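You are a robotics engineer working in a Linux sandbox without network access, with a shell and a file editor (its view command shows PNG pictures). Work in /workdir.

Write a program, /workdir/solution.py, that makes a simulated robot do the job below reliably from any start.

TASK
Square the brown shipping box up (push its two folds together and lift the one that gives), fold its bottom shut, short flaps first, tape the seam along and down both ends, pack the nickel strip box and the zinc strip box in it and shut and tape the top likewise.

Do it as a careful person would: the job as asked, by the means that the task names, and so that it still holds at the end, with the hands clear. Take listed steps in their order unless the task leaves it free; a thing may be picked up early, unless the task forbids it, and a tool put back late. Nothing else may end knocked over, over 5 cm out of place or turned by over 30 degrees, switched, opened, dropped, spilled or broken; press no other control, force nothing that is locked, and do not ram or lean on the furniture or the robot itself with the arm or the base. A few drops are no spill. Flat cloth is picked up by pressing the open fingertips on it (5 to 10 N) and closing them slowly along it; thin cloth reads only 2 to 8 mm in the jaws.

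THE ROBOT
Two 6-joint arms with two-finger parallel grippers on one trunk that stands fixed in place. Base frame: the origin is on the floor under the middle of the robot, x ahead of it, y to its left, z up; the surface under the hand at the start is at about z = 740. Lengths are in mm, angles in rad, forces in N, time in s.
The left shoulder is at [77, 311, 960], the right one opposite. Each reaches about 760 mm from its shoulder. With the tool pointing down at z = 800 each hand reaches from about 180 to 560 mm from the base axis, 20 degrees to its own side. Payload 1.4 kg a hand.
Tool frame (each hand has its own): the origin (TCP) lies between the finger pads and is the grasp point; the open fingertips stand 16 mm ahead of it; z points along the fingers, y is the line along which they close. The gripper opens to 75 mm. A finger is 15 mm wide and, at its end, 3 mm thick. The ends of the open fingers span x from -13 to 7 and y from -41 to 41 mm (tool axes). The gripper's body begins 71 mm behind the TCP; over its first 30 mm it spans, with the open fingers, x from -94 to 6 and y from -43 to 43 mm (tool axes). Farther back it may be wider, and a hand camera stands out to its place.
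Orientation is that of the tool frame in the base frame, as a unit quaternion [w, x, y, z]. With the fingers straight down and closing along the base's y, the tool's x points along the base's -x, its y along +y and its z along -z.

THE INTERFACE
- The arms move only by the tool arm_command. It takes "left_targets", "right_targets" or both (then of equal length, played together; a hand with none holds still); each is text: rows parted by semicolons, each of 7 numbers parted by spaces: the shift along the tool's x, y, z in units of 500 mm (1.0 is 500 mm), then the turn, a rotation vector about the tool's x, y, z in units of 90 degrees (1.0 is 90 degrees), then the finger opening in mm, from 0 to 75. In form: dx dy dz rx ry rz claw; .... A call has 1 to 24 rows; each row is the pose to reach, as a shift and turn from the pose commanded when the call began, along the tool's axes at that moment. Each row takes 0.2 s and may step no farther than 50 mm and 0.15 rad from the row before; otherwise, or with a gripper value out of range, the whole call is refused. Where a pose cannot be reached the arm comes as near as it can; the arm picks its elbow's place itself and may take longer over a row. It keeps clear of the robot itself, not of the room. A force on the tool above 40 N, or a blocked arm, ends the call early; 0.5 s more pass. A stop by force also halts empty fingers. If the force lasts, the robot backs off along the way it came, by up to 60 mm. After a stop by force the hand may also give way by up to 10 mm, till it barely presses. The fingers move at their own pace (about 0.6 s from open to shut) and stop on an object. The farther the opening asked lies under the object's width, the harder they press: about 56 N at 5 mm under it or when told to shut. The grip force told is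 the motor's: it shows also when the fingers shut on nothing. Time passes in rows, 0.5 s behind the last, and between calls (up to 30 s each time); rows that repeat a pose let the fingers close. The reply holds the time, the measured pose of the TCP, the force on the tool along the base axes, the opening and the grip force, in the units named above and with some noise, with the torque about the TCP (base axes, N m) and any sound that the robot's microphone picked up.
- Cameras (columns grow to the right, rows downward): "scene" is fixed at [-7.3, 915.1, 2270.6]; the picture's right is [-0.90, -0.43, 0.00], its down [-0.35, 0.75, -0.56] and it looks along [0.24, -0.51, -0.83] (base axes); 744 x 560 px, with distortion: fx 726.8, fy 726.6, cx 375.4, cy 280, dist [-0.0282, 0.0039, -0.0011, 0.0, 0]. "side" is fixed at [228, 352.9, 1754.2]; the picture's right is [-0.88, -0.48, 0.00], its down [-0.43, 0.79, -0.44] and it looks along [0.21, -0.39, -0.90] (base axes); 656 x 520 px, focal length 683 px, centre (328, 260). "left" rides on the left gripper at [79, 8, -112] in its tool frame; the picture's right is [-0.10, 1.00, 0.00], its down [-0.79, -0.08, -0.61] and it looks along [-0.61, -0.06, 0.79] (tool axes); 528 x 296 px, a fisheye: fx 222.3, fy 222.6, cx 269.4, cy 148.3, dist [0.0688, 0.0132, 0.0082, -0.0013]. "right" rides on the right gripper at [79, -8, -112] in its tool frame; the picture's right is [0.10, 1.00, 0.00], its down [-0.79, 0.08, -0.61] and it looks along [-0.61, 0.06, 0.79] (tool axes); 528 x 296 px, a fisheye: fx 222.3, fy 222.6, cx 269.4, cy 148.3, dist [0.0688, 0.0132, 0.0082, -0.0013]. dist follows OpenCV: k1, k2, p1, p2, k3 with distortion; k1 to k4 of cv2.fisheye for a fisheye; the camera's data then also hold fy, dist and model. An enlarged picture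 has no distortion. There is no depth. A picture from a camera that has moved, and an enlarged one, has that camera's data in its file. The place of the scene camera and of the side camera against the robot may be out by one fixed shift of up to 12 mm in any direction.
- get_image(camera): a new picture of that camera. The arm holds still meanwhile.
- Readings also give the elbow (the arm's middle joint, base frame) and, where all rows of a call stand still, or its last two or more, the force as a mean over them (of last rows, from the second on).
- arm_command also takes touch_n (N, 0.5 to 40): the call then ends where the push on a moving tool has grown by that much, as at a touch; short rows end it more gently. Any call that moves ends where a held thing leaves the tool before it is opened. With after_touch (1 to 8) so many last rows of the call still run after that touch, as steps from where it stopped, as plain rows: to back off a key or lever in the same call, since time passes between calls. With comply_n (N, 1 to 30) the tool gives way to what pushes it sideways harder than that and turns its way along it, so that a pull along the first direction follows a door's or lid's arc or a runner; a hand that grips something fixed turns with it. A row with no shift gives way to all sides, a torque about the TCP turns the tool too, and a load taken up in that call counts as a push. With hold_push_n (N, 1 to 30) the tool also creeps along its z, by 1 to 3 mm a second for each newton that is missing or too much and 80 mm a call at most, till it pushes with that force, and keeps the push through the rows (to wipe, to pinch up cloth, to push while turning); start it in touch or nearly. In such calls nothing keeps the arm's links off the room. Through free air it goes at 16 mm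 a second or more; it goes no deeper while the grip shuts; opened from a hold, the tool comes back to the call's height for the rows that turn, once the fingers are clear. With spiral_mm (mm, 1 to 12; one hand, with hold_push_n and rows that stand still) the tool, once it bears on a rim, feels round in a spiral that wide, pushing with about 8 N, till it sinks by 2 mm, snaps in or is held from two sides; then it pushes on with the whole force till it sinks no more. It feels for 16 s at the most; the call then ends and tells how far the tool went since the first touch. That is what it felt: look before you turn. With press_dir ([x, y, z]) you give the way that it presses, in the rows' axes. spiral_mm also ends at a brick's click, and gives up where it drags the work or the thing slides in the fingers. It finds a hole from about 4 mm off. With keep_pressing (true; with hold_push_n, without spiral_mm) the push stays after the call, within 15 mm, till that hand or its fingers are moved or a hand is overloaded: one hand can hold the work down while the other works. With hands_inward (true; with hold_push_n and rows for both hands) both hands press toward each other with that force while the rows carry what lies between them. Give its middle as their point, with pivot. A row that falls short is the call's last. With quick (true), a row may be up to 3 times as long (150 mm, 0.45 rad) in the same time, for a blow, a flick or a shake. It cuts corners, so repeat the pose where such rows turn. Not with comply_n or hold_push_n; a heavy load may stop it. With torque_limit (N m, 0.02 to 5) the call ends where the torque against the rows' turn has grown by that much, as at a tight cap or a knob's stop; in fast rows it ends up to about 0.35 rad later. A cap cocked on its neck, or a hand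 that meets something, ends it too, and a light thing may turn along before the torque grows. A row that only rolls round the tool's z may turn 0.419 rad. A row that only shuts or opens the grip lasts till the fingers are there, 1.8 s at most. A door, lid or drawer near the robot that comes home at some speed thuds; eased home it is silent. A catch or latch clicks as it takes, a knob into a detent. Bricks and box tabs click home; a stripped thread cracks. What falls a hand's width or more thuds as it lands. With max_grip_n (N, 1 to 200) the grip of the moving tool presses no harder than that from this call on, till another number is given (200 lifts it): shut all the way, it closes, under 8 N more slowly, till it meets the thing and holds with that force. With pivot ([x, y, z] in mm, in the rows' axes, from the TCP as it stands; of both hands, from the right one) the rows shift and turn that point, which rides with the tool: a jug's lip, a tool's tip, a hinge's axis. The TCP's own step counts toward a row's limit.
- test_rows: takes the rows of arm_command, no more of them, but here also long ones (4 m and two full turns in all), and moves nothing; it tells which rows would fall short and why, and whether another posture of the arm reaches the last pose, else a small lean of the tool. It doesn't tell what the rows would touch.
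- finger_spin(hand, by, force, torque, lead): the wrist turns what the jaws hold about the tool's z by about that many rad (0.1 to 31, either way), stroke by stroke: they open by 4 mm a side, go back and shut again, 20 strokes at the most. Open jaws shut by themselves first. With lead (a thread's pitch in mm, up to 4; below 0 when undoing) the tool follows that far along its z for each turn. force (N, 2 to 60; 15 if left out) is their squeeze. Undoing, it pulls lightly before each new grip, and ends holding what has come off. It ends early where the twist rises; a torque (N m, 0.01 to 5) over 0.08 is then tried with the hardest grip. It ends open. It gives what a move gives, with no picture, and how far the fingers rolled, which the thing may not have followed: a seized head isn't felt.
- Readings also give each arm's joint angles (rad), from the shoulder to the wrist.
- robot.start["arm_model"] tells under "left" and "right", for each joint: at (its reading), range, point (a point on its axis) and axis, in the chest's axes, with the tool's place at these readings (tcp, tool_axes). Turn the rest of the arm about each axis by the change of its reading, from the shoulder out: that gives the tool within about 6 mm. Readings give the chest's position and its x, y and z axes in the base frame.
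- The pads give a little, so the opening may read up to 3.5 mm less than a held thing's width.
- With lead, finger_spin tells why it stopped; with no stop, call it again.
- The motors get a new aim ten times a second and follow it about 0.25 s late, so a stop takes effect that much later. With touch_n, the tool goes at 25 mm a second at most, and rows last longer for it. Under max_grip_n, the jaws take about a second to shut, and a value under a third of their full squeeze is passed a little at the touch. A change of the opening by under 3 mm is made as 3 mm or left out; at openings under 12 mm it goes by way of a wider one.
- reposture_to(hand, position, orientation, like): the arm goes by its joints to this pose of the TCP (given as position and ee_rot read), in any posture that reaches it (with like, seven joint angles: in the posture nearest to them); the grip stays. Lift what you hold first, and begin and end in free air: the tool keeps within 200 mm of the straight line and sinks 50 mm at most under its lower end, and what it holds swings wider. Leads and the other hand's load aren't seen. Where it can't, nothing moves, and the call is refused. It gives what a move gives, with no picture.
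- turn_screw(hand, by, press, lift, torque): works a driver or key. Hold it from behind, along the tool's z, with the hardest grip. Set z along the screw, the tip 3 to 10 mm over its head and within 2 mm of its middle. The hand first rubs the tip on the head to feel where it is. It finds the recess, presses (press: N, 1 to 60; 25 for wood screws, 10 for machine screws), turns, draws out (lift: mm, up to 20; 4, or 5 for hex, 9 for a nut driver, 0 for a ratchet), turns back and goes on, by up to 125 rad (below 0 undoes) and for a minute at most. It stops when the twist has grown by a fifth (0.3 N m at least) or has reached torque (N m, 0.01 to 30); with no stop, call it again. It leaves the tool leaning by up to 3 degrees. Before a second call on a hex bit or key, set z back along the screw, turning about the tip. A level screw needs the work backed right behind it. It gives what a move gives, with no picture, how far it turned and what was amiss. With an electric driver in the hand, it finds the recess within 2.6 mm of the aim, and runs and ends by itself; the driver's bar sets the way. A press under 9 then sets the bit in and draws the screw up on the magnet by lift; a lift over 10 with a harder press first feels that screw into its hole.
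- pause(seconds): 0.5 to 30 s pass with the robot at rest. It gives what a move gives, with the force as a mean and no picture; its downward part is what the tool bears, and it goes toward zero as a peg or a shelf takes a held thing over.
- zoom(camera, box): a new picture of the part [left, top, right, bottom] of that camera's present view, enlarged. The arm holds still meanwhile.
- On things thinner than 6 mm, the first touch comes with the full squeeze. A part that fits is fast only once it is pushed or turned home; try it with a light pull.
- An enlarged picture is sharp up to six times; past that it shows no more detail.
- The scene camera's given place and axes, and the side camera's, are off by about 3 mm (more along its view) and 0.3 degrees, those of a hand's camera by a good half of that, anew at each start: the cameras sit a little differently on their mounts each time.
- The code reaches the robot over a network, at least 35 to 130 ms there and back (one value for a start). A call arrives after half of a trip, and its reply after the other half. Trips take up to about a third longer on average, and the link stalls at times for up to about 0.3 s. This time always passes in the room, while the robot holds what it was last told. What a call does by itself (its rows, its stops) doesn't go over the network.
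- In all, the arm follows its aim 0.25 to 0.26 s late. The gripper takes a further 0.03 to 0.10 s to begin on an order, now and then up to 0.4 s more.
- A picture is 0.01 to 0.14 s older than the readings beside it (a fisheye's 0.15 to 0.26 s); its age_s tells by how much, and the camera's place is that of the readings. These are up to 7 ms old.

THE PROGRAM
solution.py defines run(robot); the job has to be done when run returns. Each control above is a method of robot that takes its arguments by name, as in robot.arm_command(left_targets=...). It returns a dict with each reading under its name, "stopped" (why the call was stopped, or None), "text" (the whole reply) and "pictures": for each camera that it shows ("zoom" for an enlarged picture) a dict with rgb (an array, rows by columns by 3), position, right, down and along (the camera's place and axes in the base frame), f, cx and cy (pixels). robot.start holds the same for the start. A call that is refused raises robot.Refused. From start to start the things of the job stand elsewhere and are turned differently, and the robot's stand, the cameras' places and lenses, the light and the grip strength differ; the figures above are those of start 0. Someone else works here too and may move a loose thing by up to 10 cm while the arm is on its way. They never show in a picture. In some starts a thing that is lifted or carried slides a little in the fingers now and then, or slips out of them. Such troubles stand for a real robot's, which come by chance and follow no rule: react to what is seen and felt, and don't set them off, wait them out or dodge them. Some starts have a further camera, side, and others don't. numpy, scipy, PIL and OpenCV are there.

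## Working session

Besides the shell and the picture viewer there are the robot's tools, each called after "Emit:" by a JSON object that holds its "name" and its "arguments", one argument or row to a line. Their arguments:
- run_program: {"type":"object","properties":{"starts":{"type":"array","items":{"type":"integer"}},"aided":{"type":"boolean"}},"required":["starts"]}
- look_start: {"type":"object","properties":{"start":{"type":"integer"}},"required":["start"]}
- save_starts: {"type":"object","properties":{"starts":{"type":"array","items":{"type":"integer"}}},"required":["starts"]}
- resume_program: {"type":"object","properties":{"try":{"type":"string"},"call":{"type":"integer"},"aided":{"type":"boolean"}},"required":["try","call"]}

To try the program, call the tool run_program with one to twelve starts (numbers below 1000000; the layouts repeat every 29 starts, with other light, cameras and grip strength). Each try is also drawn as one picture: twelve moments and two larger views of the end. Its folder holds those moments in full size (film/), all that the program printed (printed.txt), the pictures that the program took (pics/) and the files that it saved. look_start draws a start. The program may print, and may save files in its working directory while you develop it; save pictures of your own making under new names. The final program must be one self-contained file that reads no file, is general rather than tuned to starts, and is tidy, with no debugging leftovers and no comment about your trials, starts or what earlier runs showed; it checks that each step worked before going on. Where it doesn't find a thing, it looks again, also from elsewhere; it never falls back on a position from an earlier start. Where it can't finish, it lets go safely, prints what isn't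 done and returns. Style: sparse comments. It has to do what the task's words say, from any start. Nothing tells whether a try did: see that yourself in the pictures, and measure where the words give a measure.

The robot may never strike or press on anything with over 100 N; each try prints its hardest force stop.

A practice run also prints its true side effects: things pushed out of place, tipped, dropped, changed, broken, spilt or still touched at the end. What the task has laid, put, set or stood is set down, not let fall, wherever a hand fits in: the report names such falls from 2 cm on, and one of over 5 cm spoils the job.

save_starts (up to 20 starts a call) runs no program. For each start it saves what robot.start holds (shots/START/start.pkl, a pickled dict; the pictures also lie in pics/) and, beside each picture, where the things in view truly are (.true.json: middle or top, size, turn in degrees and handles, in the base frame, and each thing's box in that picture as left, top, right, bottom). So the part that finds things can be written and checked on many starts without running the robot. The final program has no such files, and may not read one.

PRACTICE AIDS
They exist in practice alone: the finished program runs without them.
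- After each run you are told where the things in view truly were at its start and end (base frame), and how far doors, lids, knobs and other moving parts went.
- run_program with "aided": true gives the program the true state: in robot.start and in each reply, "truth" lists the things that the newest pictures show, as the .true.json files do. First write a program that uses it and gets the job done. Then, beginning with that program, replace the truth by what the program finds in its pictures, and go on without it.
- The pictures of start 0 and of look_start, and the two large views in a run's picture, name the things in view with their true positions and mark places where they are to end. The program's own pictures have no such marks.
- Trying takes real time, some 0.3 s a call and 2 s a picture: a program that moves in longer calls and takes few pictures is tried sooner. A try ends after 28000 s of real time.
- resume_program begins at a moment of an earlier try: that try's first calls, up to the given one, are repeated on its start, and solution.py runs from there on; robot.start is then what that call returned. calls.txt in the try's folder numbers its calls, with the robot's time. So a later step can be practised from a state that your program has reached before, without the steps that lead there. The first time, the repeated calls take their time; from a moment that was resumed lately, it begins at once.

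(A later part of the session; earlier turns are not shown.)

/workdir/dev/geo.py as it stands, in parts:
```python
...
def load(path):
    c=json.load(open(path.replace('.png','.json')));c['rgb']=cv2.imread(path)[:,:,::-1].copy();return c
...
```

```bash
cd /workdir && cat dev/dbg.py solution.py tools/l.sh tools/mk.sh tools/plan.py; cat dev/steps.py
```

```text
import sys,os,pickle,glob,json,time
sys.path.insert(0,'/workdir/dev')
from prog import *
import prog
np.set_printoptions(precision=2,suppress=True,linewidth=170)
def ii(v): return '('+','.join('%.0f'%a for a in np.ravel(v))+')'
def ff(v): return '('+','.join('%.1f'%a for a in np.ravel(v))+')'
def rgbof(v):
    g=1/np.maximum(np.exp(v.chroma).max(2),1)*v.light
    return np.clip(np.dstack([np.exp(v.chroma[...,1])*g,g,np.exp(v.chroma[...,0])*g])*1.25,0,255).astype(np.uint8)
def draw(v,blocks=None,colour='card',s=1,text=''):
    im=rgbof(v);im[~v.clear]=im[~v.clear]//2+np.uint8([50,0,0]);im=cv2.resize(im,None,fx=s,fy=s,interpolation=cv2.INTER_CUBIC)
    if blocks is not None:
        _,_,px,n=v.outline(blocks,9);o,sh=edge_offsets(v.depth(colour),px,n,3)
        for p,e,k in zip(px,o,sh): cv2.circle(im,tuple(np.int32(np.clip((p+.5)*s-.5,-1e4,1e4)*8)),8,(0,255,0) if abs(e)<2 else (0,0,255) if k else (255,255,0),-1,cv2.LINE_AA,3)
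    cv2.putText(im,text,(4,14),0,.5,(0,255,255));return im
def sheet(ims,cols=3,path='/workdir/view/b.png',w=528,h=296):
    ims=[cv2.resize(i,(int(i.shape[1]*h/i.shape[0]),h),interpolation=cv2.INTER_AREA) for i in ims];ims=[np.pad(i[:,:w],((0,0),(0,max(0,w-i.shape[1])),(0,0))) for i in ims]
    ims+=[ims[0]*0]*(-len(ims)%cols);cv2.imwrite(path,np.vstack([np.hstack(ims[i:i+cols]) for i in range(0,len(ims),cols)]))
def things(s):
    T={}
    for f in glob.glob('/workdir/shots/%d/pics/*.true.json'%s): T.update({t['name'].replace('brown shipping ',''):t for t in json.load(open(f))['things']})
    return T
DRY=bool(os.environ.get('DRY'))
def quiet():
    if not DRY: sys.stdout=open('log.txt','w',buffering=1)
def armstr(a):
    return '%s%s e%s g%.0f'%(a.name[0].upper(),ii(a.point(a.goal.at)),ii(a.lag()),a.gap)
def fmt(a):
    if isinstance(a,(float,np.floating)): return '%.2f'%a if abs(a)<3 else '%.1f'%a
    if isinstance(a,np.ndarray): return ff(a)
    if isinstance(a,(list,tuple)): return '['+' '.join(map(fmt,a))+']'
    return str(a)
Base=getattr(prog,'Job',Watcher)
class Dev(Base):
    n=0;verbose=False
    def __init__(s,robot):
        s.truth={};s.took(robot.start);super().__init__(robot)
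    def took(s,r):
        for t in r.get('truth',[]): s.truth[t['name'].replace('brown shipping ','')]=t
    def call(s,control,**k):
        s.n+=1;r=super().call(control,**k);s.took(r)
        if r.get('heard') or r.get('stopped'): print(s.n,'**',r.get('heard') or '',r.get('stopped') or '')
        for k_,v in r.items():
            if 'reach' in k_: print(s.n,'**',k_,str(v)[:120])
        return r
    def log(s,*a): print(s.n,*map(fmt,a))
    def move(s,paths,**k):
        for a,p in paths.items():
            for g in([p] if isinstance(p,Goal) else p):
                sl=a.solve(g)[1]
                if sl<-1: print('  ! slack %.0f'%sl,a.name,ii(g.p),ii(deg(a.solve(g)[0])));break
        super().move(paths,**k)
        if s.verbose: print(s.n,*[armstr(a) for a in paths])
    def save(s,name):
        if DRY: return
        d={k:v for k,v in s.__dict__.items() if k!='robot'};pickle.dump(d,open('ck_%s.pkl'%name,'wb'));print('CHECKPOINT',name,s.n)
def restore(robot,run,name):
    j=Dev.__new__(Dev);j.__dict__=pickle.load(open(glob.glob('/workdir/runs/%s*/ck_%s.pkl'%(run,name))[0],'rb'));j.robot=robot
    if hasattr(robot,'attach'): robot.attach(j)
    return j
def tbox(s):
    T=s.truth;g=lambda n:('%.0f'%T['box '+n]['now']) if 'box '+n in T and 'now' in T['box '+n] else '-'
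    b=T.get('box',{})
    return 'T front%s yaw %s tilt %s shear %s B %s T %s'%(ii(b.get('centre',[])),b.get('yaw'),b.get('tilt'),g('left wall'),'/'.join(g(k+' bottom flap') for k in('left','right','front','back')),'/'.join(g(k+' top flap') for k in('left','right','front','back')))
def _fb(s,*a,**k):
    try: return Base.find_box(s,*a,**k)
    finally: print('    ',tbox(s))
def _fit(s,shape,x,spread,views):
    f=Base.fit_box(s,shape,x,spread,views)
    if not DRY: sheet([draw(v,f.blocks,text='%d %.2f'%(s.n,f.score)) for v in views],3,'fit_%04d_%d.jpg'%(s.n,f.good))
    return f
Dev.find_box=_fb;Dev.fit_box=_fit
def stages(j,*steps):
    for name,f in steps:
        try: f()
        except Trouble as e: print('TROUBLE',name,e,tbox(j));j.save('fail');return False
        j.save(name)
    return True
import sys;sys.path.insert(0,'/workdir/dev')
from dbg import *
def run(robot):
    quiet();j=Dev(robot)
    stages(j,('survey',lambda:(j.survey(),j.plan_sites(),print({k:ii(v) for k,v in j.sites.items()}))),('flat',j.place_flat),('square',j.square_up),('stand',j.stand_up),('short',lambda:j.fold_short('bottom')),('turn',lambda:j.place_standing(j.sites['bottom'],'bottom',80)))
#!/bin/bash
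# logs of the last run (all starts): [grep pattern] [max lines per start] [skip]
cd /workdir; n=${RUN:-$(ls -d runs/*/ | sort -V | tail -1 | sed 's#runs/##; s/_.*//')}
for d in $(ls -d runs/${n}_* | sort -V); do echo "== $d"; grep -E "${1:-.}" $d/log.txt | tail -n +${3:-1} | sed 's/\.0\b//g; s/-0\b/0/g' | cut -c1-${W:-200} | head -${2:-40}; done
#!/bin/bash
cd /workdir; cat src/*.py > dev/prog.py
import sys;sys.path.insert(0,'/workdir/dev')
from dbg import *
class Rb: start=pickle.load(open('/workdir/shots/0/start.pkl','rb'))
S=pickle.load(open('/workdir/dev/sites.pkl','rb'))
def site(s):
    j=Dev(Rb) if hasattr(prog,'Job') else Planner(Rb);d=S[s];j.bounds,j.leaflet=d['bounds'],d['leaflet'];j.obstacles['leaflet']=on_table(LEAFLET,j.leaflet);j.places['box']=d['places']['box'];j.obstacles['box']=lying_box(j.places['box'])
    for k in LOOSE: j.note(k,d['places'][k])
    return j
def low(m):
    v=[np.min(a) for a in m];k=int(np.argmin(v));return '%.0f#%d.%d'%(v[k],k,np.argmin(m[k]))
if __name__=='__main__':
  for s in map(int,sys.argv[1:]):
    j=site(s);t=time.time();j.plan_sites();T=j.sites;A=j.work_area()
    print(s,ii(T['flat']),ii(T['bottom flaps'][:2]),low(j.squaring_margins(np.r_[T['flat'],T['bottom flaps'][:2]])),'|',ii(T['top flaps']),low(j.short_flap_margins(T['top flaps'],'top')),*['| '+ii(T[e])+' '+low(j.sealing_margins(T[e],e)) for e in RIM],'|',ii([distance(corners(j.obstacles[k]),A).min() for k in STRIPS]),'%.0fs'%(time.time()-t))
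from mot2 import *
CAMPOS={'left':V(79,8,-112),'right':V(79,-8,-112)}
RL=Rx(-35)@DOWN;RR=Rx(38)@DOWN;GR=7;aL=(0,-2.5,16);aR=(0,GR/2+2.5,16);a0=(0,2.5,16)
def pop(b,x,yl):
    L,R=b.L,b.R;hR=7
    b.move(left=T((x,yl,790),RL,0,0*Z,aL),right=T((x,yl-350,790),RR,0,0*Z,a0))
    b.move(left=T((x,yl,743),RL,0,-2*Z,aL),right=T((x,yl-350,743),RR,0,-2*Z,a0),step=15,hold=2)
    zt=tipof(R,a0)[2];yl=tipof(L,aL)[1]
    b.move(right=[T((x,yl-348,zt+5),RR,0,0*Z,a0),T((x,yl-324,zt+4),RR,0,0*Z,a0)],step=5)
    yc=tipof(R,a0)[1]
    b.move(right=T((x,yc-6,756),RR,0,0*Z,a0))
    b.move(right=T((x,yc-6,756),RR,GR,0*Z,aR),hold=4)
    b.move(right=T((x,yc-2,738+hR),RR,GR,-2*Z,aR),step=5,hold=2)
    b.move(right=T((x,yc,738+hR),RR,GR,(0,8,0),aR),left=W(F=(0,-6,-2)))
    print('seat',tipof(R,aR)[1]-yc)
    b.move(right=T((x,yc,738+hR+28),RR,GR,None,aR),step=5)
    b.move(left=W(F=(0,-18,-2)),right=W(F=(0,18,-1.8)),hold=2)
    return yc+135
def arcpt(x,yf,th):
    t=D(th);d=V(0,-np.cos(t),np.sin(t));n=V(0,-np.sin(t),-np.cos(t))
    s=min(18,max(0,th-20)*.4)
    u=d if th>69 else V(0,-np.cos(D(69)),np.sin(D(69)))
    return V(x,yf,742)+135*d-s*u+min(3,s/3)*n
def ori(sg,g,psi):
    d=V(np.sin(D(psi)),0,-np.cos(D(psi)));z=V(0,sg*np.cos(D(g)),0)+np.sin(D(g))*d;y=-np.cross(Y,d)
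    return np.c_[np.cross(y,z),y,z]
def flip(b,c0,c1,zmid,look,F=8,lean=50):
    L,R=b.L,b.R;RLf=Rx(-lean)@DOWN;aT=(-6,0,15);hw=[103]
    def pose(c,ps,out,f): return T(c+(hw[0]+out)*Y,RLf,0,-f*Y,aL),T(c-(hw[0]+out)*Y,ori(1,30,ps),56,f*Y,aT)
    def go(seq,**k):
        P=[pose(*s) for s in seq];return b.move(left=[p[0] for p in P],right=[p[1] for p in P],**k)
    l,r=pose(c0+60*Z,55,50,0)
    b.move(left=l);jmove(b,R,r['p'],r['R'],D(V(0,40,150,-60,30,85)),c=56)
    go([(c0,55,25,0),(c0,55,5,0)],step=20)
    go([(c0,55,-4,0),(c0,55,-4,F)],step=4,hold=2);look()
    hw[0]=(tipof(L,aL)[1]-tipof(R,aT)[1])/2;print('hw',hw)
    seq=[]
    for a in range(0,91,10):
        u=a/90;c=c0+(c1-c0)*u;c[2]=max(c[2]+10,zmid(a));seq.append((c,55-a,0,F))
    go(seq[:2],step=15);look();go(seq[2:5],step=15);look();go(seq[5:],step=15);look()
    go([(c1,-35,0,F)],step=5,hold=2);look()
    go([(c1,-35,0,0),(c1,-35,25,0)],step=8);look()
def boxpose(b):
    for k in list(b.truth):
        if 'wall' in k: del b.truth[k]
    b.pic('side');b.pic('scene');b.angles()
    l,r=V(*b.truth['box left wall']['centre']),V(*b.truth['box right wall']['centre'])
    u=unit((l-r)*[1,1,0]);u*=np.sign(u[1]);yaw=np.degrees(np.arctan2(-u[0],u[1]))
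    print('   box',(l+r)/2,yaw)
    return (l+r)/2,yaw
def flip2(b,c0,yaw,c1,zc,F=8,p0=55):
    L,R=b.L,b.R;aT=(6,0,15);hw=[103]
    def pose(c,yw,ps,out,f):
        Q=Rz(yw);u=Q@Y
        return T(c+(hw[0]+out)*u,Q@Rx(-50)@DOWN,0,-f*u,aL),T(c-(hw[0]+out)*u,Q@ori(1,30,ps),56,f*u,aT)
    def go(seq,**k):
        P=[pose(*s) for s in seq];return b.move(left=[p[0] for p in P],right=[p[1] for p in P],**k)
    span=lambda:np.linalg.norm(tipof(L,aL)-tipof(R,aT))
    l,r=pose(c0+60*Z,yaw,p0,50,0)
    b.move(left=l);jmove(b,R,r['p'],r['R'],D(V(0,40,150,-60,30,85)),c=56)
    go([(c0,yaw,p0,25,0),(c0,yaw,p0,5,0)],step=20)
    go([(c0,yaw,p0,-6,0),(c0,yaw,p0,-6,F)],step=4,hold=2)
    hw[0]=span()/2;print('hw',hw)
    up=V(c0[0],c0[1],zc);up1=V(c1[0],c1[1],zc)
    seq=[(up,yaw,p0,0,F)]+[(up+(up1-up)*a/90,yaw*(1-a/90),p0-a,0,F) for a in (5,15,30,45,60,75,90)]+[(c1,0,p0-90,0,F)]
    ok=True
    for s in seq:
        go([s],step=5,turn=.05);print('   span',span()-2*hw[0])
        if span()<2*hw[0]-8: ok=False;break
    c,yw,ps=s[:3]
    go([(c,yw,ps,0,0),(c,yw,ps,35,0)],step=5)
    go([(V(c[0],c[1],900),yw,ps,50,0)])
    return ok
def standup(b,c,yaw,c1,yaw1,look=lambda:0):
    R=b.R;Q=Rz(yaw);piv=V(c[0],c[1],740)+Q@V(115.5,-15,0)
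    def Rp(p,yw): return Rz(yw)@aim((np.cos(D(p)),0,-np.sin(D(p))),-Y)
    sg=np.sign(-Rp(55,0)[2,1])
    def hook(a,p,depth,gap,off=(0,0,0)): return T(piv+Q@(Ry(a)@V(-231,0,143)+off),Rp(p,yaw),gap,at=(0,sg*gap/2,16-depth))
    b.move(right=hook(0,60,0,75,(-20,0,70)))
    b.move(right=[hook(0,55,15,75,(-15,0,0)),hook(0,40,48,75,(-4,0,-3))],step=15);look()
    b.move(right=[hook(a,40-a,50,g) for a,g in((5,60),(10,45),(15,28),(20,12))],step=10);look()
    b.move(right=W(c=0),hold=4);look()
    E0=piv+Q@Ry(20)@V(-231,0,143);m0=E0+Q@Ry(20)@V(115.5,15,-71.5)
    def carry(a,m,yw,lift):
        m=V(m[0],m[1],740+lift+73*np.cos(D(a))+115.5*np.sin(D(a)))
        return T(m+Rz(yw)@Ry(a)@V(-115.5,-15,71.5),Rp(a,yw),0,at=(0,0,16-50))
    b.move(right=[carry(20,m0,yaw,12)]+[carry(a,m0+(c1-m0)*(a-20)/70,yaw+(yaw1-yaw)*max(0,a-40)/50,15) for a in range(30,91,10)],step=20);look()
    b.move(right=carry(90,c1,yaw1,-1),step=5,hold=2);look()
    b.move(right=W(c=40),hold=3);b.move(right=W(R.gp+65*Z,Rz(30)@Ry(-14)@Rz(-30)@R.gR));look()
def standing(b):
    b.pic('side');b.pic('scene');b.angles();t=b.truth
    l,r=V(*t['box left wall']['centre']),V(*t['box right wall']['centre'])
    u=unit((l-r)*[1,1,0]);u*=np.sign(u@V(1,1,0));c=(l+r)/2;c[2]=901
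    print('   box',c,np.degrees(np.arctan2(u[1],u[0])));return c,u
def flap(c,o,hw,r,th,lean,F=0,side=0,xs=1):
    H=c+o*hw+side*np.cross(Z,o);t=D(th);d=Z*np.cos(t)-o*np.sin(t);n=o*np.cos(t)+Z*np.sin(t)
    z=-Z*np.cos(D(lean))-o*np.sin(D(lean))
    return T(H+r*d+3*n,aim(z,o if xs==1 else xs),0,-F*n,(0,0,15))
def fl(c,o,hw,r,th,lean,F=0,dx=-35,pitch=0,gap=0):
    s=np.cross(Z,o);s*=np.sign(s[0]);H=c+o*hw+dx*s;t=D(th);d=Z*np.cos(t)-o*np.sin(t);n=o*np.cos(t)+Z*np.sin(t)
    z=(-Z*np.cos(D(lean))-o*np.sin(D(lean)))*np.cos(D(pitch))+s*np.sin(D(pitch))
    return T(H+r*d+3*n,aim(z,-s),gap,-F*n,(0,0,14))
def turnbox(b,c,u,c1,top=972):
    R=b.R;yaw=np.degrees(np.arctan2(-u[0],u[1]))
    def pose(m,yw,dz,g=None,p=0): return T(V(m[0],m[1],top-45+dz)+Rz(yw)@V(-72,0,0),Ry(-p)@Rz(yw)@aim(-Z,-Y),g)
    b.move(right=[pose(c,yaw,62,45),pose(c,yaw,0)],step=20,hold=2);b.move(right=W(c=0),hold=4)
    b.move(right=[pose(c,yaw,12)]+[pose(c+(c1-c)*k/6,yaw+(-90-yaw)*k/6,12) for k in range(1,7)]+[pose(c1,-90,-1)],step=15,hold=2)
    b.move(right=W(c=40),hold=3);b.move(right=pose(c1,-90,62,None,15))
RP=Rz(-35)@Ry(-25)@DOWN
aP=(0,0,16)
PARKR=T((280,-350,980),Ry(-10)@DOWN,0);PARKL=T((280,300,980),Ry(-10)@DOWN,0)
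BETA=35
GRT=Ry(-BETA)@DOWN;GP=V(-195,33.5,-8);GAT=GRT.T@-GP
def takegun(b):
    R=b.R;g=b.truth['red tape gun'];G=Rz(g['yaw']);C=V(*g['centre'])+G@V(141.5,-50.5,0);P=C+G@GP
    b.move(right=[W(P-G@GRT[:,2]*90,G@GRT,60)]);b.move(right=W(P),step=15,hold=2)
    b.move(right=W(c=0),hold=4)
    R.mass=.45;R.com=GRT.T@(V(-110,55,0)-GP)
    b.move(right=W(P+180*Z),step=15,hold=2)
    return P,G
def gunpose(c,u,s,z,al,F=(0,0),dy=0):
    psi=np.degrees(np.arctan2(-u[1],-u[0]))
    return T(c-u*s+Z*z+dy*np.cross(Z,u),gunR(psi,al)@GRT,at=GAT,F=-u*F[0]-Z*F[1])
def across(c,u,s,y,z,F=0,lean=55,yaw=0):
    v=np.cross(Z,u);R=Rz(yaw)@aim(-Z*np.cos(D(lean))-v*np.sin(D(lean)),-u)
    return T(c-u*s+v*y+Z*z,R,0,-F*Z,(0,-2.5,15))
def longflaps(b,c,u,look):
    L,R=b.L,b.R;v=np.cross(Z,u)
    def P(sg,*s): return fl(c,sg*v,72,*s,dx=0,pitch=10)
    def go(seq,**k): b.move(left=[P(1,*s) for s in seq],right=[P(-1,*s) for s in seq],**k)
    prog=lambda:72-(tipof(L)-tipof(R))@v/2
    go([(95,-35,45,0)]);go([(68,-25,45,0),(64,-10,45,0)],step=15)
    go([(62,0,45,0),(62,15,45,5),(62,22,45,7)],step=6,hold=3);print('   prog',prog())
    if prog()<20:
        go([(60,20,45,12)],step=6,hold=3)
        for k in range(60):
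            if prog()>27 or DRY: break
            b.call('pause',seconds=4)
        print('   waited',4*k,prog())
    go([(60,35,45,7),(58,45,45,7),(55,60,45,6),(52,75,45,6),(50,90,45,7)],step=6);b.call('pause',seconds=12);look()
    m=(tipof(L)+tipof(R))/2;c=c+v*((m-c)@v);print('   seam',c);t=c+2*Z
    b.move(left=[P(1,54,a,45,0) for a in(70,45)]+[across(t,u,70,10,62),across(t,u,70,-9,52)],step=15)
    b.move(left=[across(t,u,70,-9,30,0),across(t,u,70,-9,10,4),across(t,u,70,-9,0,9)],step=8,hold=2);look()
    b.move(right=[W(F=0*Z),P(-1,70,45,45,0)],left=W(F=-13*Z),step=15);b.move(right=PARKR);look()
    return t
def closedbox(b):
    t=b.truth['box'];u=Rz(t['yaw'])@X;v=np.cross(Z,u);c=V(*t['centre'])
    k=np.sign(v@(V(*b.truth['box back wall']['centre'])-c));c=c+72*k*v;c[2]+=48;return c,u*np.sign(u[0])
def gunlook(b,p=1):
    b.pic('side');c,u=closedbox(b)
    if p:
        b.pic('left');b.zoomat('side',c+40*u,300)
    b.angles();P,G=trueroller(b);v=np.cross(Z,u);M=np.array([-u,v,Z])
    print('     roller s,y,z true',ii(M@(P-c)),'read',ii(M@(tipof(b.R,GAT)-c)),'axis',ii(np.degrees(M@G[:,2])[[0,2]]),'al %.0f'%np.degrees(np.arctan2(-G[2,0],G[:,0]@u)),{k:v for k,v in b.r.items() if 'sound' in k or 'heard' in k})
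def actual(h):
    _,_,A,P=h.chain.fk(h.qd,True);J=np.cross(A,h.gp+h.gR@h.at-P)
    C=J.T@(J/KP[:,None])/1000
    return h.F-np.linalg.solve(C,tipof(h,h.at)-h.gp-h.gR@h.at)
class Gun:
    def __init__(s,b,c,u): s.b,s.c,s.u=b,c,u;s.v=np.cross(Z,u);s.M=np.array([-u,s.v,Z]);s.dF=np.zeros(3)
    def pos(s): return s.M@(tipof(s.b.R,GAT)-s.c)
    def go(s,x,z,al,ang=None,Fn=4,pull=3,y=0,gain=.7,hold=1):
        R=s.b.R;w=gunpose(s.c,s.u,x,z,al,dy=y)
        if ang is None: w['F']=np.zeros(3);s.dF[:]=0
        else:
            n=-s.u*np.cos(D(ang))-Z*np.sin(D(ang));t=Z*np.cos(D(ang))-s.u*np.sin(D(ang))
            w['F']=n*Fn+t*(pull+s.dF[0])+s.v*s.dF[1]
        v,s.b.verbose=s.b.verbose,False;r=s.b.move(right=w,step=7,hold=hold);s.b.verbose=v
        F=actual(R)
        if ang is not None:
            s.dF[:2]=np.clip(s.dF[:2]+gain*V((F-R.F)@t,(F-R.F)@s.v),-4,4)
        print(s.b.n,'goal',ii((x,y,z)),'at',ii(s.pos()),'F',(s.M@F).round(1),'dF',s.dF[:2].round(1),r.get('heard') or '',r['stopped'] or '',[v[:70] for k,v in r.items() if 'reach' in k] or '')
HL=99;RR_=17;QA=np.pi/2*RR_
def path(g):
    # roller centre, by distance g from the middle of the top: point, inward normal, tangent (s,z)
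    a=abs(g);k=1 if g>=0 else -1
    if a<=HL: p,t=V(a,RR_),0
    elif a<=HL+QA: t=(a-HL)/RR_;p=V(HL+RR_*np.sin(t),RR_*np.cos(t))
    else: t=np.pi/2;p=V(HL+RR_,-(a-HL-QA))
    return p*[k,1],-V(k*np.sin(t),np.cos(t)),V(np.cos(t),-k*np.sin(t))
def along(s,z):
    a=abs(s);k=1 if s>=0 else -1
    if a<=HL and z>-4: return s
    if z<=0: return k*(HL+QA-z)
    return k*(HL+RR_*np.arctan2(a-HL,z))
ALPHA=([-200,-135,-90,0,95,200],[85,84,74,55,37,37])
class Gun2:
    def __init__(s,b,c,u):
        s.b=b;s.frame(c,u);s.off=np.zeros(3);s.Ft=0;s.steer=0;s.Fv=0;s.g=None
    def frame(s,c,u): s.c,s.u=c,u;s.v=np.cross(Z,u);s.M=np.array([-u,s.v,Z])
    def pos(s): return s.M@(tipof(s.b.R,GAT)-s.c)+s.off
    def put(s,x,y,z,al,F=(0,0,0),n=None,hold=0,step=7):
        psi=np.degrees(np.arctan2(-s.u[1],-s.u[0]))
        w=T(s.c+s.M.T@(V(x,y,z)-s.off),Rz(-s.steer*n)@gunR(psi,al)@GRT if np.isscalar(n) else gunR(psi,al)@GRT,at=GAT,F=s.M.T@V(*F))
        if n is not None and not np.isscalar(n): w=T(s.c+s.M.T@(V(x,y,z)-s.off),rot(s.M.T@n,D(s.steer))@gunR(psi,al)@GRT,at=GAT,F=s.M.T@V(*F))
        v,s.b.verbose=s.b.verbose,False;r=s.b.move(right=w,step=step,hold=hold);s.b.verbose=v
        if r.get('heard') or r['stopped']: print(s.b.n,'  **',r.get('heard'),r['stopped'])
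        return r
    def look(s,zoom=False,fix=True):
        if DRY: return
        b=s.b;b.pic('side');c,u=closedbox(b)
        if zoom: b.zoomat('side',c+40*u,300);b.pic('left')
        P,G=trueroller(b)
        if fix: s.frame(c,u)
        t=s.M@(P-s.c);o=t-(s.pos()-s.off)
        if fix: s.off=o if s.g is None else (s.off+o)/2
        g=lambda n:b.truth.get('box '+n+' bottom flap',{}).get('now',np.nan)
        print('      true',ii(t),'off',ii(o),'axis',ii(np.degrees(s.M@G[:,2])[[0,2]]),'al %.0f'%np.degrees(np.arctan2(-G[2,0],G[:,0]@u)),'box',ii(c),'%.0f/%.0f'%(g('front'),g('back')))
    def roll(s,to,Fn=5,d=4,most=40,every=5):
        a=s.pos();g=along(a[0],a[2]);out=[]
        if DRY and s.g is not None: g=s.g
        for k in range(most):
            if g>=to-1: break
            p0,n0,_=path(g);en=np.clip((a[[0,2]]-p0)@n0,-8,8)*.8
            s.g=g+d;p,n,t=path(s.g);p=p+en*n;F=n*((2.5 if HL-2<abs(s.g)<HL+QA+4 else Fn)-.6*max(0,s.Ft-3))+t*s.Ft
            s.steer=np.clip(a[1]*.8,-6,6)
            s.put(p[0],0,p[1],np.interp(s.g,*ALPHA),(F[0],s.Fv,F[1]),-V(n[0],0,n[1]))
            a=s.pos();g=along(a[0],a[2]) if not DRY else s.g
            s.Ft=np.clip(s.Ft+np.clip(.12*(s.g-g),-1,.5),-1,6)
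            out.append('%.0f/%.0f/%.0f:%.1f'%(g,a[1],(a[[0,2]]-path(g)[0])@path(g)[1],s.Ft))
            if len(out)==every: print(s.b.n,*out);out=[];s.look();a=s.pos();g=along(a[0],a[2]) if not DRY else s.g
        print(s.b.n,*out)
        return g>=to-1
def putgun(b,P,G):
    R=b.R;jmove(b,R,P+170*Z,G@GRT,D(V(-45,0,115,36,62,-43)))
    b.move(right=[W(P+30*Z),W(P+1*Z)],step=12,hold=2);R.mass=0;b.move(right=W(P),hold=1);b.move(right=W(c=60),hold=3);b.move(right=W(P-G@GRT[:,2]*40+60*Z),step=15)
def Rf(ps,g):
    B=Z*np.cos(D(ps))+X*np.sin(D(ps));z=-Y*np.cos(D(g))+B*np.sin(D(g));x=-(B*np.cos(D(g))+Y*np.sin(D(g)));return np.c_[x,np.cross(z,x),z]
def turnover(b,c,u,c1,look,F=12,gap=70,d=44):
    L,R=b.L,b.R;yaw=np.degrees(np.arctan2(u[1],u[0]));hw=[73,73];aR=(0,2.5,15)
    def pose(m,yw,ps,g,out=0,f=F):
        Q=Rz(yw);v=Q@Y
        return T(m+(hw[0]+out)*v,Q@Rf(ps,g),gap,-f*v,(np.clip(g*1.4-1,-8,6),0,15)),T(m-(hw[1]+out)*v,Q@Rx(50)@Ry(-10)@DOWN,0,f*v,aR)
    def go(seq,**k):
        P=[pose(*s) for s in seq];return b.move(left=[p[0] for p in P],right=[p[1] for p in P],**k)
    span=lambda:np.linalg.norm(tipof(L,L.at)-tipof(R,R.at))
    m0=c-d*Z;m1=V(c1[0],c1[1],740+d);up=V(m0[0],m0[1],920)
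    l,r=pose(m0+70*Z,yaw,0,-15,50,0);jmove(b,L,l['p'],l['R'],D(V(-30,30,120,-40,150,0)),c=gap);b.move(right=r)
    go([(m0,yaw,0,-15,30,0),(m0,yaw,0,-15,6,0)],step=20);look()
    go([(m0,yaw,0,-15,-5,0),(m0,yaw,0,-15,-5,F)],step=4,hold=2)
    v=np.cross(Z,u);hw[:]=(tipof(L,L.at)-m0)@v,(m0-tipof(R,R.at))@v;s0=span();print('hw',hw,s0);look()
    def mid(k): return V(*(m0+(m1-m0)*k)[:2],920)
    for seq in([(up,yaw,0,-12)],[(mid(.1),0,30,-5),(mid(.15),0,60,0)],[(mid(.25),0,90,2),(mid(.4),0,105,10),(mid(.6),0,120,25)],[(mid(.85),0,150,42),(mid(1),0,180,50)],[(m1+20*Z,0,180,50)],[(m1-2*Z,0,180,50)]):
        go(seq,step=8,turn=.06);print('   span',span()-s0);look()
        if span()<s0-15: return False
    go([(m1,0,180,50,0,0),(m1,0,180,50,25,0)],step=5);go([(m1+150*Z,0,180,50,60,0)]);look()
    return True
def turnover(b,c,u,c1,look,F=7,gap=70,d=46):
    L,R=b.L,b.R;yaw=np.degrees(np.arctan2(u[1],u[0]));hw=[73,73];aR=(0,2.5,15);bias=np.zeros((2,3))
    def pose(m,yw,ps,g,out=0,f=F):
        Q=Rz(yw);v=Q@Y
        return T(m+(hw[0]+out)*v+bias[0],Q@Rf(ps,g),gap,-f*v,(np.clip(g*1.4-1,-8,6),0,15)),T(m-(hw[1]+out)*v+bias[1],Q@Rx(45)@Ry(-10)@DOWN,0,f*v,aR)
    def go(seq,**k):
        P=[pose(*s) for s in seq];return b.move(left=[p[0] for p in P],right=[p[1] for p in P],**k)
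    span=lambda:np.linalg.norm(tipof(L,L.at)-tipof(R,R.at))
    m0=c-d*Z;m1=V(c1[0],c1[1],740+d)
    l,r=pose(m0+70*Z,yaw,0,-15,50,0);jmove(b,L,l['p'],l['R'],D(V(-30,30,120,-40,150,0)),c=gap);b.move(right=r)
    go([(m0,yaw,0,-15,30,0),(m0,yaw,0,-15,6,0)],step=20)
    go([(m0,yaw,0,-15,-5,0),(m0,yaw,0,-15,-5,F)],step=4,hold=2)
    v=np.cross(Z,u);hw[:]=(tipof(L,L.at)-m0)@v,(m0-tipof(R,R.at))@v;s0=span();print('hw',hw,s0);look()
    K=np.array([(0,m0[2],1,0,-15),(0,920,1,0,-12),(.1,925,0,30,-5),(.15,925,0,60,0),(.25,920,0,90,2),(.4,920,0,105,10),(.6,910,0,120,25),(.85,880,0,150,42),(1,830,0,180,50),(1,m1[2]-2,0,180,50)]);N=[5,4,4,4,2,3,5,5,4]
    b.verbose=False
    for i,n in enumerate(N):
        o=[]
        for j in range(1,n+1):
            k,z,yw,ps,g=K[i]+(K[i+1]-K[i])*j/n;m=m0+(m1-m0)*k;m[2]=z
            go([(m,yaw*yw,ps,g)],step=8,turn=.07,hold=0)
            e=np.array([tipof(h,h.at)-h.gp-h.gR@h.at for h in(L,R)])+bias
            v=Rz(yaw*yw)@Y;e-=np.outer(e@v,v)
            if z>m1[2]+15: bias[:]=np.clip(bias-.6*e,-25,25)
            o.append('%s%s %.0f %.0f;'%(ii(e[0,[0,2]]),ii(e[1,[0,2]]),span()-s0,(actual(R)-actual(L))@v/2))
        print(b.n,ps,*o);look()
        if span()<s0-15: return False
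    b.verbose=True
    go([(m1,0,180,50,0,0),(m1,0,180,50,25,0)],step=5);go([(m1+150*Z,0,180,50,60,0)]);look()
    return True
def rollover(b,c,u,c1,look,F=9,s=72,d=66,lean=45):
    L,R=b.L,b.R;yaw=np.degrees(np.arctan2(u[1],u[0]));hw=[73,73];bias=np.zeros((2,3))
    def pose(m,yw,out=0,f=F):
        Q=Rz(yw);v=Q@Y
        return [T(m+k*(hw[i]+out)*v+bias[i],Q@Rx(-k*lean)@Ry(-10)@DOWN,0,-k*f*v,(0,-k*2.5,15)) for i,k in enumerate((1,-1))]
    def go(seq,**k):
        P=[pose(*s) for s in seq];return b.move(left=[p[0] for p in P],right=[p[1] for p in P],**k)
    span=lambda:np.linalg.norm(tipof(L,L.at)-tipof(R,R.at))
    m0=c-d*Z-s*u
    go([(m0+110*Z,yaw,50,0),(m0,yaw,30,0),(m0,yaw,6,0)],step=20)
    go([(m0,yaw,-5,0),(m0,yaw,-5,F)],step=4,hold=2)
    v=np.cross(Z,u);hw[:]=(tipof(L,L.at)-m0)@v,(m0-tipof(R,R.at))@v;s0=span();print('hw',hw,s0);look()
    r=np.hypot(102+s,d)
    K=[(m0[0],m0[1],m0[2],yaw),(m0[0]+15,m0[1],900,yaw),(m0[0]+30,m0[1],955,yaw),(290,c1[1],955,0),(300,c1[1],740+r-4,0)]
    K+=[(300+r*np.sin(D(a))*k,c1[1],736+r*np.cos(D(a)),0) for a,k in((20,1),(40,1),(55,.97))]+[(c1[0]+s,c1[1],740+d-2,0)]
    K=np.array(K);b.verbose=False
    for i in range(len(K)-1):
        o=[];n=int(np.ceil(np.linalg.norm(K[i+1,:3]-K[i,:3])/18))
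        for j in range(1,n+1):
            k=K[i]+(K[i+1]-K[i])*j/n
            go([(k[:3],k[3])],step=8,turn=.07,hold=0)
            e=np.array([tipof(h,h.at)-h.gp-h.gR@h.at for h in(L,R)])+bias
            v=Rz(k[3])@Y;e-=np.outer(e@v,v);e-=e.mean(0)
            bias[:]=np.clip(bias-.6*e,-25,25)
            o.append('%s %.0f %.0f;'%(ii(2*e[0,[0,2]]),span()-s0,(actual(R)-actual(L))@v/2))
        print(b.n,ii(k),*o);look()
        if span()<s0-15: return False
    b.verbose=True
    go([(k[:3],0,0,0),(k[:3],0,25,0)],step=5);go([(k[:3]+150*Z,0,60,0)]);look()
    return True
def sidestand(b,c,yaw,c1,yaw1,look):
    # c: middle of the closed end of the box that lies on its end wall
    R=b.R;gp=V(-124,72,50);gR=aim(X*np.cos(D(5))-Z*np.sin(D(5)),-Z)
    corners=np.array([(x,0,z) for x in(0,-164) for z in(-102,102)],float);mid=V(-70,0,0)
    def pose(m,yw,a,lift,back=0,gap=None):
        B=Rz(yw)@Ry(a);o=V(m[0],m[1],0)-B@mid;o[2]=740+lift-(corners@B.T)[:,2].min()
        return W(o+B@(gp-back*X),B@gR,gap)
    m0=c+Rz(yaw)@mid;w=pose(m0,yaw,0,25,62,60)
    jmove(b,R,w['p'],w['R'],D(V(60,20,130,-30,30,50)),c=60)
    b.move(right=[pose(m0,yaw,0,0,62),pose(m0,yaw,0,0)],step=15,hold=2);look();b.move(right=W(c=0),hold=4)
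    b.move(right=[pose(m0,yaw,0,15)]+[pose(m0+(c1-m0)*a/90,yaw+(yaw1-yaw)*max(0,a-30)/60,a,20) for a in range(15,91,15)],step=15);look()
    b.move(right=pose(c1,yaw1,90,-1),step=6,hold=2);look()
    b.move(right=W(c=40),hold=3);b.move(right=W(R.gp+70*Z,Ry(-12)@R.gR));look()
def upright(b):
    b.pic('side');b.pic('scene');b.angles();t=b.truth['box'];v=Rz(t['yaw'])@Y;u=Rz(t['yaw'])@X;c=V(*t['centre'])
    k=np.sign(v@(V(*b.truth['box back wall']['centre'])-c));c=c+72*k*v;c[2]=835;print('   box',c,u);return c,u*np.sign(u@V(1,1,0))
def pack(b,name,c,u,k):
    L=b.L;t=b.truth[name];P=V(*t['centre'])+4*Z;yaw=(t['yaw']+90)%180-90
    pit=float(np.clip((np.hypot(P[0]-60,P[1]-300)-420)/3,0,30)) if P[0]>280 else -14;G=Ry(-pit)@DOWN
    b.move(left=[W(P+120*Z,Rz(yaw)@G,75),W(P)],step=20,hold=2);b.move(left=W(c=0),hold=4);L.mass=.1
    b.move(left=[W(P+60*Z),W(V(P[0]-10,P[1],950),Rz(yaw)@Ry(-max(pit,12))@DOWN)],step=20,hold=2);print(L.f)
    Q=V(c[0],c[1],768)+u*k*33;y1=np.degrees(np.arctan2(u[1],u[0]))-90
    b.move(left=[W(V(Q[0],Q[1],950),Rz(y1)@Ry(-max(pit,12))@DOWN)],hold=2);b.pic('left')
    b.move(left=[W(V(Q[0],Q[1],850),Rz(y1)@Ry(-max(pit,0))@DOWN),W(Q)],step=12,hold=2);L.mass=0;b.move(left=W(c=64),hold=3);b.pic('left');b.move(left=W(V(Q[0],Q[1],950),Rz(y1)@Ry(-max(pit,12))@DOWN),step=15)
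def swing(b,c,u,c1,look,F=9,s=16,d=82,lean=45):
    L,R=b.L,b.R;yaw=np.degrees(np.arctan2(u[1],u[0]));hw=[73,73];bias=np.zeros((2,3))
    def pose(m,yw,out=0,f=F):
        Q=Rz(yw);v=Q@Y
        return [T(m+k*(hw[i]+out)*v+bias[i],Q@Rx(-k*lean)@Ry(-10)@DOWN,0,-k*f*v,(0,-k*2.5,15)) for i,k in enumerate((1,-1))]
    def go(seq,**k):
        P=[pose(*s) for s in seq];return b.move(left=[p[0] for p in P],right=[p[1] for p in P],**k)
    span=lambda:np.linalg.norm(tipof(L,L.at)-tipof(R,R.at))
    m0=c-d*Z-s*u
    go([(m0+110*Z,yaw,50,0),(m0,yaw,30,0),(m0,yaw,6,0)],step=20)
    go([(m0,yaw,-5,0),(m0,yaw,-5,F)],step=4,hold=2)
    v=np.cross(Z,u);hw[:]=(tipof(L,L.at)-m0)@v,(m0-tipof(R,R.at))@v;s0=span();print('hw',hw,s0);look()
    r=np.hypot(102+s,d);x=c1[0]-60
    K=[(m0[0],m0[1],m0[2],yaw),(m0[0],m0[1],860,yaw),(m0[0],m0[1],885,yaw),(m0[0],m0[1],910,yaw),(m0[0],m0[1],935,yaw),(x,c1[1],935,0),(x,c1[1],905,0),(x,c1[1],740+r*np.cos(D(20)),0)]
    K+=[(x+r*(np.sin(D(a))-np.sin(D(20))),c1[1],738+r*np.cos(D(a)),0) for a in(35,45,np.degrees(np.arccos(d/r)))]
    K=np.array(K);b.verbose=False
    for i in range(len(K)-1):
        o=[];n=int(np.ceil(np.linalg.norm(K[i+1,:3]-K[i,:3])/18))
        for j in range(1,n+1):
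            k=K[i]+(K[i+1]-K[i])*j/n
            r_=go([(k[:3],k[3])],step=8,turn=.07,hold=0)
            e=np.array([tipof(h,h.at)-h.gp-h.gR@h.at for h in(L,R)])+bias
            v=Rz(k[3])@Y;e-=np.outer(e@v,v);e-=e.mean(0)
            bias[:]=np.clip(bias-.6*e,-25,25)
            o.append('%s %.0f %.0f%s;'%(ii(2*e[0,[0,2]]),span()-s0,(actual(R)-actual(L))@v/2,r_.get('heard','')))
        print(b.n,ii(k),*o);look()
        if span()<s0-15: return False
    b.verbose=True
    go([(k[:3],0,0,0),(k[:3],0,25,0)],step=5);go([(k[:3]+150*Z,0,60,0)]);look()
    return True
```

```bash
cd /workdir && git add -A src tools dev/dbg.py 2>/dev/null; git -c user.name=a -c user.email=a@b commit -qm "context 8" ; tools/l.sh . 60; ls runs/069_start1 | head -30
```

```text
== runs/069_start1
40 calibration (295.2,-11.3,23.3) 0.98 2.43 [[138 139] [167 167] [102 102] [178 180] [98 100] [115 115] [106 107] [114 114] [84 85] [135 144] [71 73] [88 89] [88 88] [119 119] [66 81]]
40 gun (377.6,-346.4,7.5) 0.96 636
40 nickel (237.1,170.8,120.8) 0.82 322
40 zinc (370.4,177,133.4) 0.53 152
{'flat': '(375,91,6)', 'bottom flaps': '(312,-28,96)', 'top flaps': '(350,-80,90)', 'bottom': '(388,-146,2,30,48)', 'top': '(392,-54,20,19,42)', 'landing': '(385,-73,0)'}
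CHECKPOINT survey 40
45 box (294.7,-14.1,23.5,2) 0.96 369 (1.3,1.9,1.5)
     T front(293,-8,742) yaw -67 tilt 0 shear 2 B 0/0/0/0 T 0/0/0/0
48 zinc (371.8,180.2,127.1) 0.84 111
50 zinc (373.1,178.1,127.6) 0.99 74
53 stow zinc (535,225,90) 0 [41.1 18.7 25 48.8]
62 nickel (235.4,170.7,120.7) 0.90 129
64 nickel (233.8,174.2,120.6) 0.95 60
67 stow nickel (285,225,0) -18 [23.5 159 49 40]
75 confirm (-1.2,2.2,0) 0.98 [[86 87] [96 99]]
83 box (372.6,83.5,15.9,2) 1.00 366 (1.7,2.5,1.1)
     T front(369,86,742) yaw -74 tilt 0 shear 2 B 0/0/0/0 T 0/0/0/0
86 confirm (0.6,0.3,0) 1.00 [[124 124] [101 101]]
94 box (372.6,84.1,15.7,2) 1.00 364 (1.8,2.3,1)
     T front(369,86,742) yaw -74 tilt 0 shear 2 B 0/0/0/0 T 0/0/0/0
97 confirm (1,0.3,0.1) 1.00 [[124 124] [103 103]]
105 box (372.9,84.2,15.7,2) 1.00 364 (1.7,1.9,1.1)
     T front(369,86,742) yaw -74 tilt 0 shear 2 B 0/0/0/0 T 0/0/0/0
108 confirm (0.8,0.4,0) 1.00 [[124 124] [102 103]]
116 box (373.1,84.1,15.7,2.1) 1.00 364 (1.8,2.2,1.1)
     T front(369,86,742) yaw -74 tilt 0 shear 2 B 0/0/0/0 T 0/0/0/0
119 confirm (0.7,0.4,0.1) 1.00 [[124 124] [101 101]]
TROUBLE flat the flat box does not follow the fingers T front(369,86,742) yaw -74 tilt 0 shear 2 B 0/0/0/0 T 0/0/0/0
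CHECKPOINT fail 122
== runs/069_start3
40 calibration (383.1,-133.1,87.2) 0.99 1.93 [[136 137] [132 134] [171 171] [104 104] [116 116] [129 131] [119 124] [117 118] [128 128] [155 156] [148 148] [164 164] [112 112] [130 130] [98 105]]
40 gun (500.3,-494.8,-3.1) 0.96 583
40 nickel (308.8,58.5,64.4) 0.91 549
40 zinc (504.4,96.7,38.9) 0.76 281
{'flat': '(386,-87,-10)', 'bottom flaps': '(347,-103,80)', 'top flaps': '(350,-80,90)', 'bottom': '(386,-158,0,33,47)', 'top': '(439,-197,-2,29,41)', 'landing': '(385,-79,0)'}
CHECKPOINT survey 40
45 box (379.7,-134.7,87.4,2.4) 0.99 327 (0.9,1.6,0.5)
     T front(379,-132,742) yaw -3 tilt 0 shear 2 B 0/-/0/0 T 0/0/0/0
48 zinc (505.3,97.3,38.3) 0.96 103
50 zinc (506.6,95,37.8) 1.00 69
53 stow zinc (485,160,0) 10 [41.2 76.2 24 46.6]
61 nickel (305.2,58.2,64.7) 0.98 94
63 nickel (309.4,58.9,64.7) 0.99 74
66 stow nickel (310,135,0) 0 [59.4 60 45 65]
74 confirm (0.3,0.7,0.3) 0.93 [[64 66] [68 76]]
83 box (373.1,-103.8,-16,2.3) 0.09 31 (0.9,1.1,0)
83 box (320.2,-84.3,48.5,2.3) 0.10 34 (0.7,0.7,0.2)
88 box (322.7,-84.4,49.8,2.3) 0.12 43 (1.1,0.6,0.8)
88 box (315.7,-106.4,72.3,2.4) 0.96 381 (1.2,1.6,0.3)
     T front(313,-104,742) yaw -18 tilt 0 shear 2 B 0/-/0/0 T 0/0/0/0
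91 confirm (0.2,1.2,0.2) 0.93 [[149 151] [44 56]]
100 box (377.7,-76.1,-6.5,2.3) 0.06 22 (0.6,0.9,0.5)
100 box (303.6,-92.7,51.5,2.4) 0.95 314 (0.7,1.4,0.5)
     T front(302,-90,742) yaw -38 tilt 0 shear 2 B 0/-/0/0 T 0/0/0/0
103 confirm (0.5,0.5,0.1) 0.91 [[111 111] [34 49]]
111 box (376.4,-75.8,-1.7,2.3) 0.09 34 (0.5,0.9,0.7)
111 box (336.5,-79.9,29.6,2.4) 0.96 319 (0.3,1.4,0.6)
     T front(335,-77,742) yaw -60 tilt 0 shear 2 B 0/-/0/0 T 0/0/0/0
115 confirm (0.1,0.5,0.1) 0.93 [[74 74] [103 117]]
123 box (367.2,-82.4,11.4,2.3) 0.99 357 (0.9,1.4,0.8)
     T front(365,-78,742) yaw -78 tilt 0 shear 2 B 0/-/0/0 T 0/0/0/0
126 confirm (0.4,1.7,0) 0.98 [[144 144] [64 69]]
TROUBLE flat the flat box does not follow the fingers T front(376,-73,742) yaw -87 tilt 0 shear 2 B 0/-/0/0 T 0/0/0/0
CHECKPOINT fail 129
calls.txt
ck_fail.pkl
ck_survey.pkl
film
film.png
fit_0045_1.jpg
fit_0083_1.jpg
fit_0094_1.jpg
fit_0105_1.jpg
fit_0116_1.jpg
log.txt
pics
printed.txt
solution.pybash: git: command not found
```

View /workdir/start0/pics/000_scene.png

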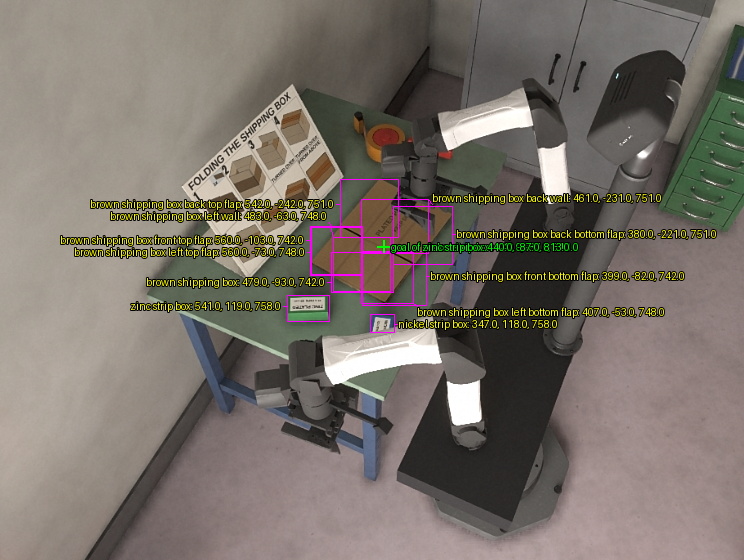

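```bash
cd /workdir && mkdir -p old/c8 && cp src/*.py old/c8/ && python3 -c "
import pickle,numpy as np
S=pickle.load(open('dev/sites.pkl','rb'))
for s in S: print(s,*[np.round(S[s]['places'][k]).astype(int).tolist() for k in('box','gun')],end=' | ' if s%3<2 else '\n')
"; echo; grep -n "Gun2" -r runs/05[789]*/solution.py | head; cat runs/059*/solution.py | head -40; cat runs/066*/solution.py | head -30
```

```text
0 [479, -93, -8] [560, -465, 6] | 1 [293, -8, 23] [375, -344, 6] | 2 [377, -64, 28] [519, -381, 0]
3 [379, -132, 87] [496, -489, -3] | 4 [284, -54, -3] [322, -404, 9] | 5 [412, -162, 16] [440, -525, 0]
6 [519, -44, -27] [484, -377, -5] | 7 [410, -128, 17] [561, -448, 2] | 8 [300, -5, 0] [340, -380, 0]
9 [442, -98, -5] [468, -417, 7] | 10 [452, -91, -16] [439, -438, 5] | 11 [359, -221, -4] [463, -534, 8]
12 [350, -5, 0] [389, -388, 5] | 13 [400, -55, 0] [439, -438, 5] | 14 [404, -153, 9] [492, -480, -4]
15 [403, -123, -14] [420, -485, 0] | 16 [446, -260, 15] [502, -562, -2] | 17 [360, -87, 33] [505, -405, 6]
18 [363, -41, 16] [402, -439, 8] | 19 [372, -94, -3] [419, -429, 10] | 20 [415, -125, -7] [447, -494, -4]
21 [369, 16, -3] [473, -406, 3] | 22 [404, -117, -2] [557, -452, -7] | 23 [277, -104, 10] [515, -455, 12]
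24 [450, -155, 0] [490, -530, 0] | 25 [431, -79, 9] [555, -505, 6] | 26 [350, -105, 0] [389, -488, 5]
27 [354, -149, 23] [476, -471, 2] | 28 [373, -148, 59] [451, -449, 9] | 
runs/057_start26/solution.py:5:    c,u=closedbox(b);g=Gun2(b,c,u);g.look()
runs/058_start26/solution.py:5:    c,u=closedbox(b);g=Gun2(b,c,u);g.off=V(1,-9,1);g.Ft=1.1;g.g=-120
runs/059_start26/solution.py:5:    c,u=closedbox(b);g=Gun2(b,c,u);g.off=V(9,-6,-15);g.g=180
import sys;sys.path.insert(0,'/workdir/dev')
from steps import *
def run(robot):
    quiet();b=at_call(robot,58,308);L,R=b.L,b.R
    c,u=closedbox(b);g=Gun2(b,c,u);g.off=V(9,-6,-15);g.g=180
    a=g.pos();print(a)
    for al in range(40,75,4):
        r=g.put(a[0],0,a[2],al,(-3,0,-1),hold=1);print(al,ii(g.pos()),str(R));g.look(al%8==0,False)
        if r.get('heard')=='snap': break
    g.put(a[0]+25,0,a[2],al,hold=1);g.look(1,False)
    g.put(a[0]+35,0,60,70,hold=1);g.look(1,False)
    b.move(left=[W(F=0*Z),W(L.gp+40*Z)]);b.move(left=PARKL);b.pic('side');b.zoomat('side',c,350);b.pic('scene');b.zoomat('scene',c,350);b.angles()
import sys;sys.path.insert(0,'/workdir/dev')
from steps import *
def run(robot):
    quiet();b=at_call(robot,60,336)
    def look():
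        b.pic('side');b.pic('scene');t=b.truth['box'];c=V(*t['centre']);d=unit(V(*b.truth['box front top flap']['centre'])-c);a=np.arctan2(-d[0],-d[2])
        print('    ang %.0f'%np.degrees(a),ii(c),*['tip'+ii(tipof(h,h.at))+' s,d'+ii((Ry(-np.degrees(a))@(tipof(h,h.at)-c))[[0,2]]*-1+[0,48]) for h in(b.L,b.R)])
    b.pic('side');c,u=closedbox(b);print(c,u)
    swing(b,c,u,V(410,-60,0),look,s=8,d=84);b.angles()
```

```bash
cd /workdir && ls runs/057_start26/pics | grep -v json | tr '\n' ' '; echo; ls runs/05[3-6]*/pics | grep -E "right|runs" | grep -v json | tr '\n' ' '; cat tools/mont.py
```

```text
241_zoom.png 242_side.png 244_side.png 247_side.png 253_side.png 259_side.png 265_side.png 276_side.png 282_side.png 288_side.png 295_side.png 301_side.png 307_side.png 313_side.png 319_side.png 
runs/053_start26/pics: runs/054_start26/pics: runs/055_start26/pics: 206_right.png 210_right.png 214_right.png 218_right.png 222_right.png 226_right.png runs/056_start26/pics: import sys
from PIL import Image, ImageDraw
def mont(files,out,cols=3,crop=None,scale=1.0,labels=None):
    ims=[]
    for i,f in enumerate(files):
        im=Image.open(f).convert('RGB') if isinstance(f,str) else f
        if crop: im=im.crop(crop)
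        if scale!=1: im=im.resize((int(im.width*scale),int(im.height*scale)),Image.LANCZOS)
        d=ImageDraw.Draw(im); d.text((3,3),labels[i] if labels else (f[-34:] if isinstance(f,str) else str(i)),fill=(255,255,0))
        ims.append(im)
    w=max(i.width for i in ims);h=max(i.height for i in ims)
    rows=(len(ims)+cols-1)//cols
    M=Image.new('RGB',(w*cols,h*rows))
    for k,im in enumerate(ims): M.paste(im,((k%cols)*w,(k//cols)*h))
    M.save(out)
if __name__=='__main__':
    out=sys.argv[1];cols=int(sys.argv[2]);sc=float(sys.argv[3])
    mont(sys.argv[4:],out,cols,None,sc)
```

```bash
cd /workdir && ls runs/055_start26/pics | grep -v json | tr '\n' ' '; python3 tools/mont.py view/b.png 2 1 runs/055_start26/pics/{206,226}_right.png $(ls runs/055_start26/pics/*_left.png | sed -n '1p;$p') runs/055_start26/pics/*_scene.png 2>&1 | tail -1;  python3 tools/mont.py view/b.png 2 1 runs/055_start26/pics/{206,226}_right.png $(ls runs/05[5-9]_start26/pics/*_left.png | sed -n '1p;3p;5p;$p')
```

```text
206_right.png 207_side.png 208_zoom.png 210_right.png 211_side.png 212_zoom.png 214_right.png 215_side.png 216_zoom.png 218_right.png 219_side.png 220_zoom.png 222_right.png 223_side.png 224_zoom.png 226_right.png 227_side.png 228_zoom.png FileNotFoundError: [Errno 2] No such file or directory: 'runs/055_start26/pics/*_scene.png'ls: cannot access 'runs/055_start26/pics/*_left.png': No such file or directory
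```

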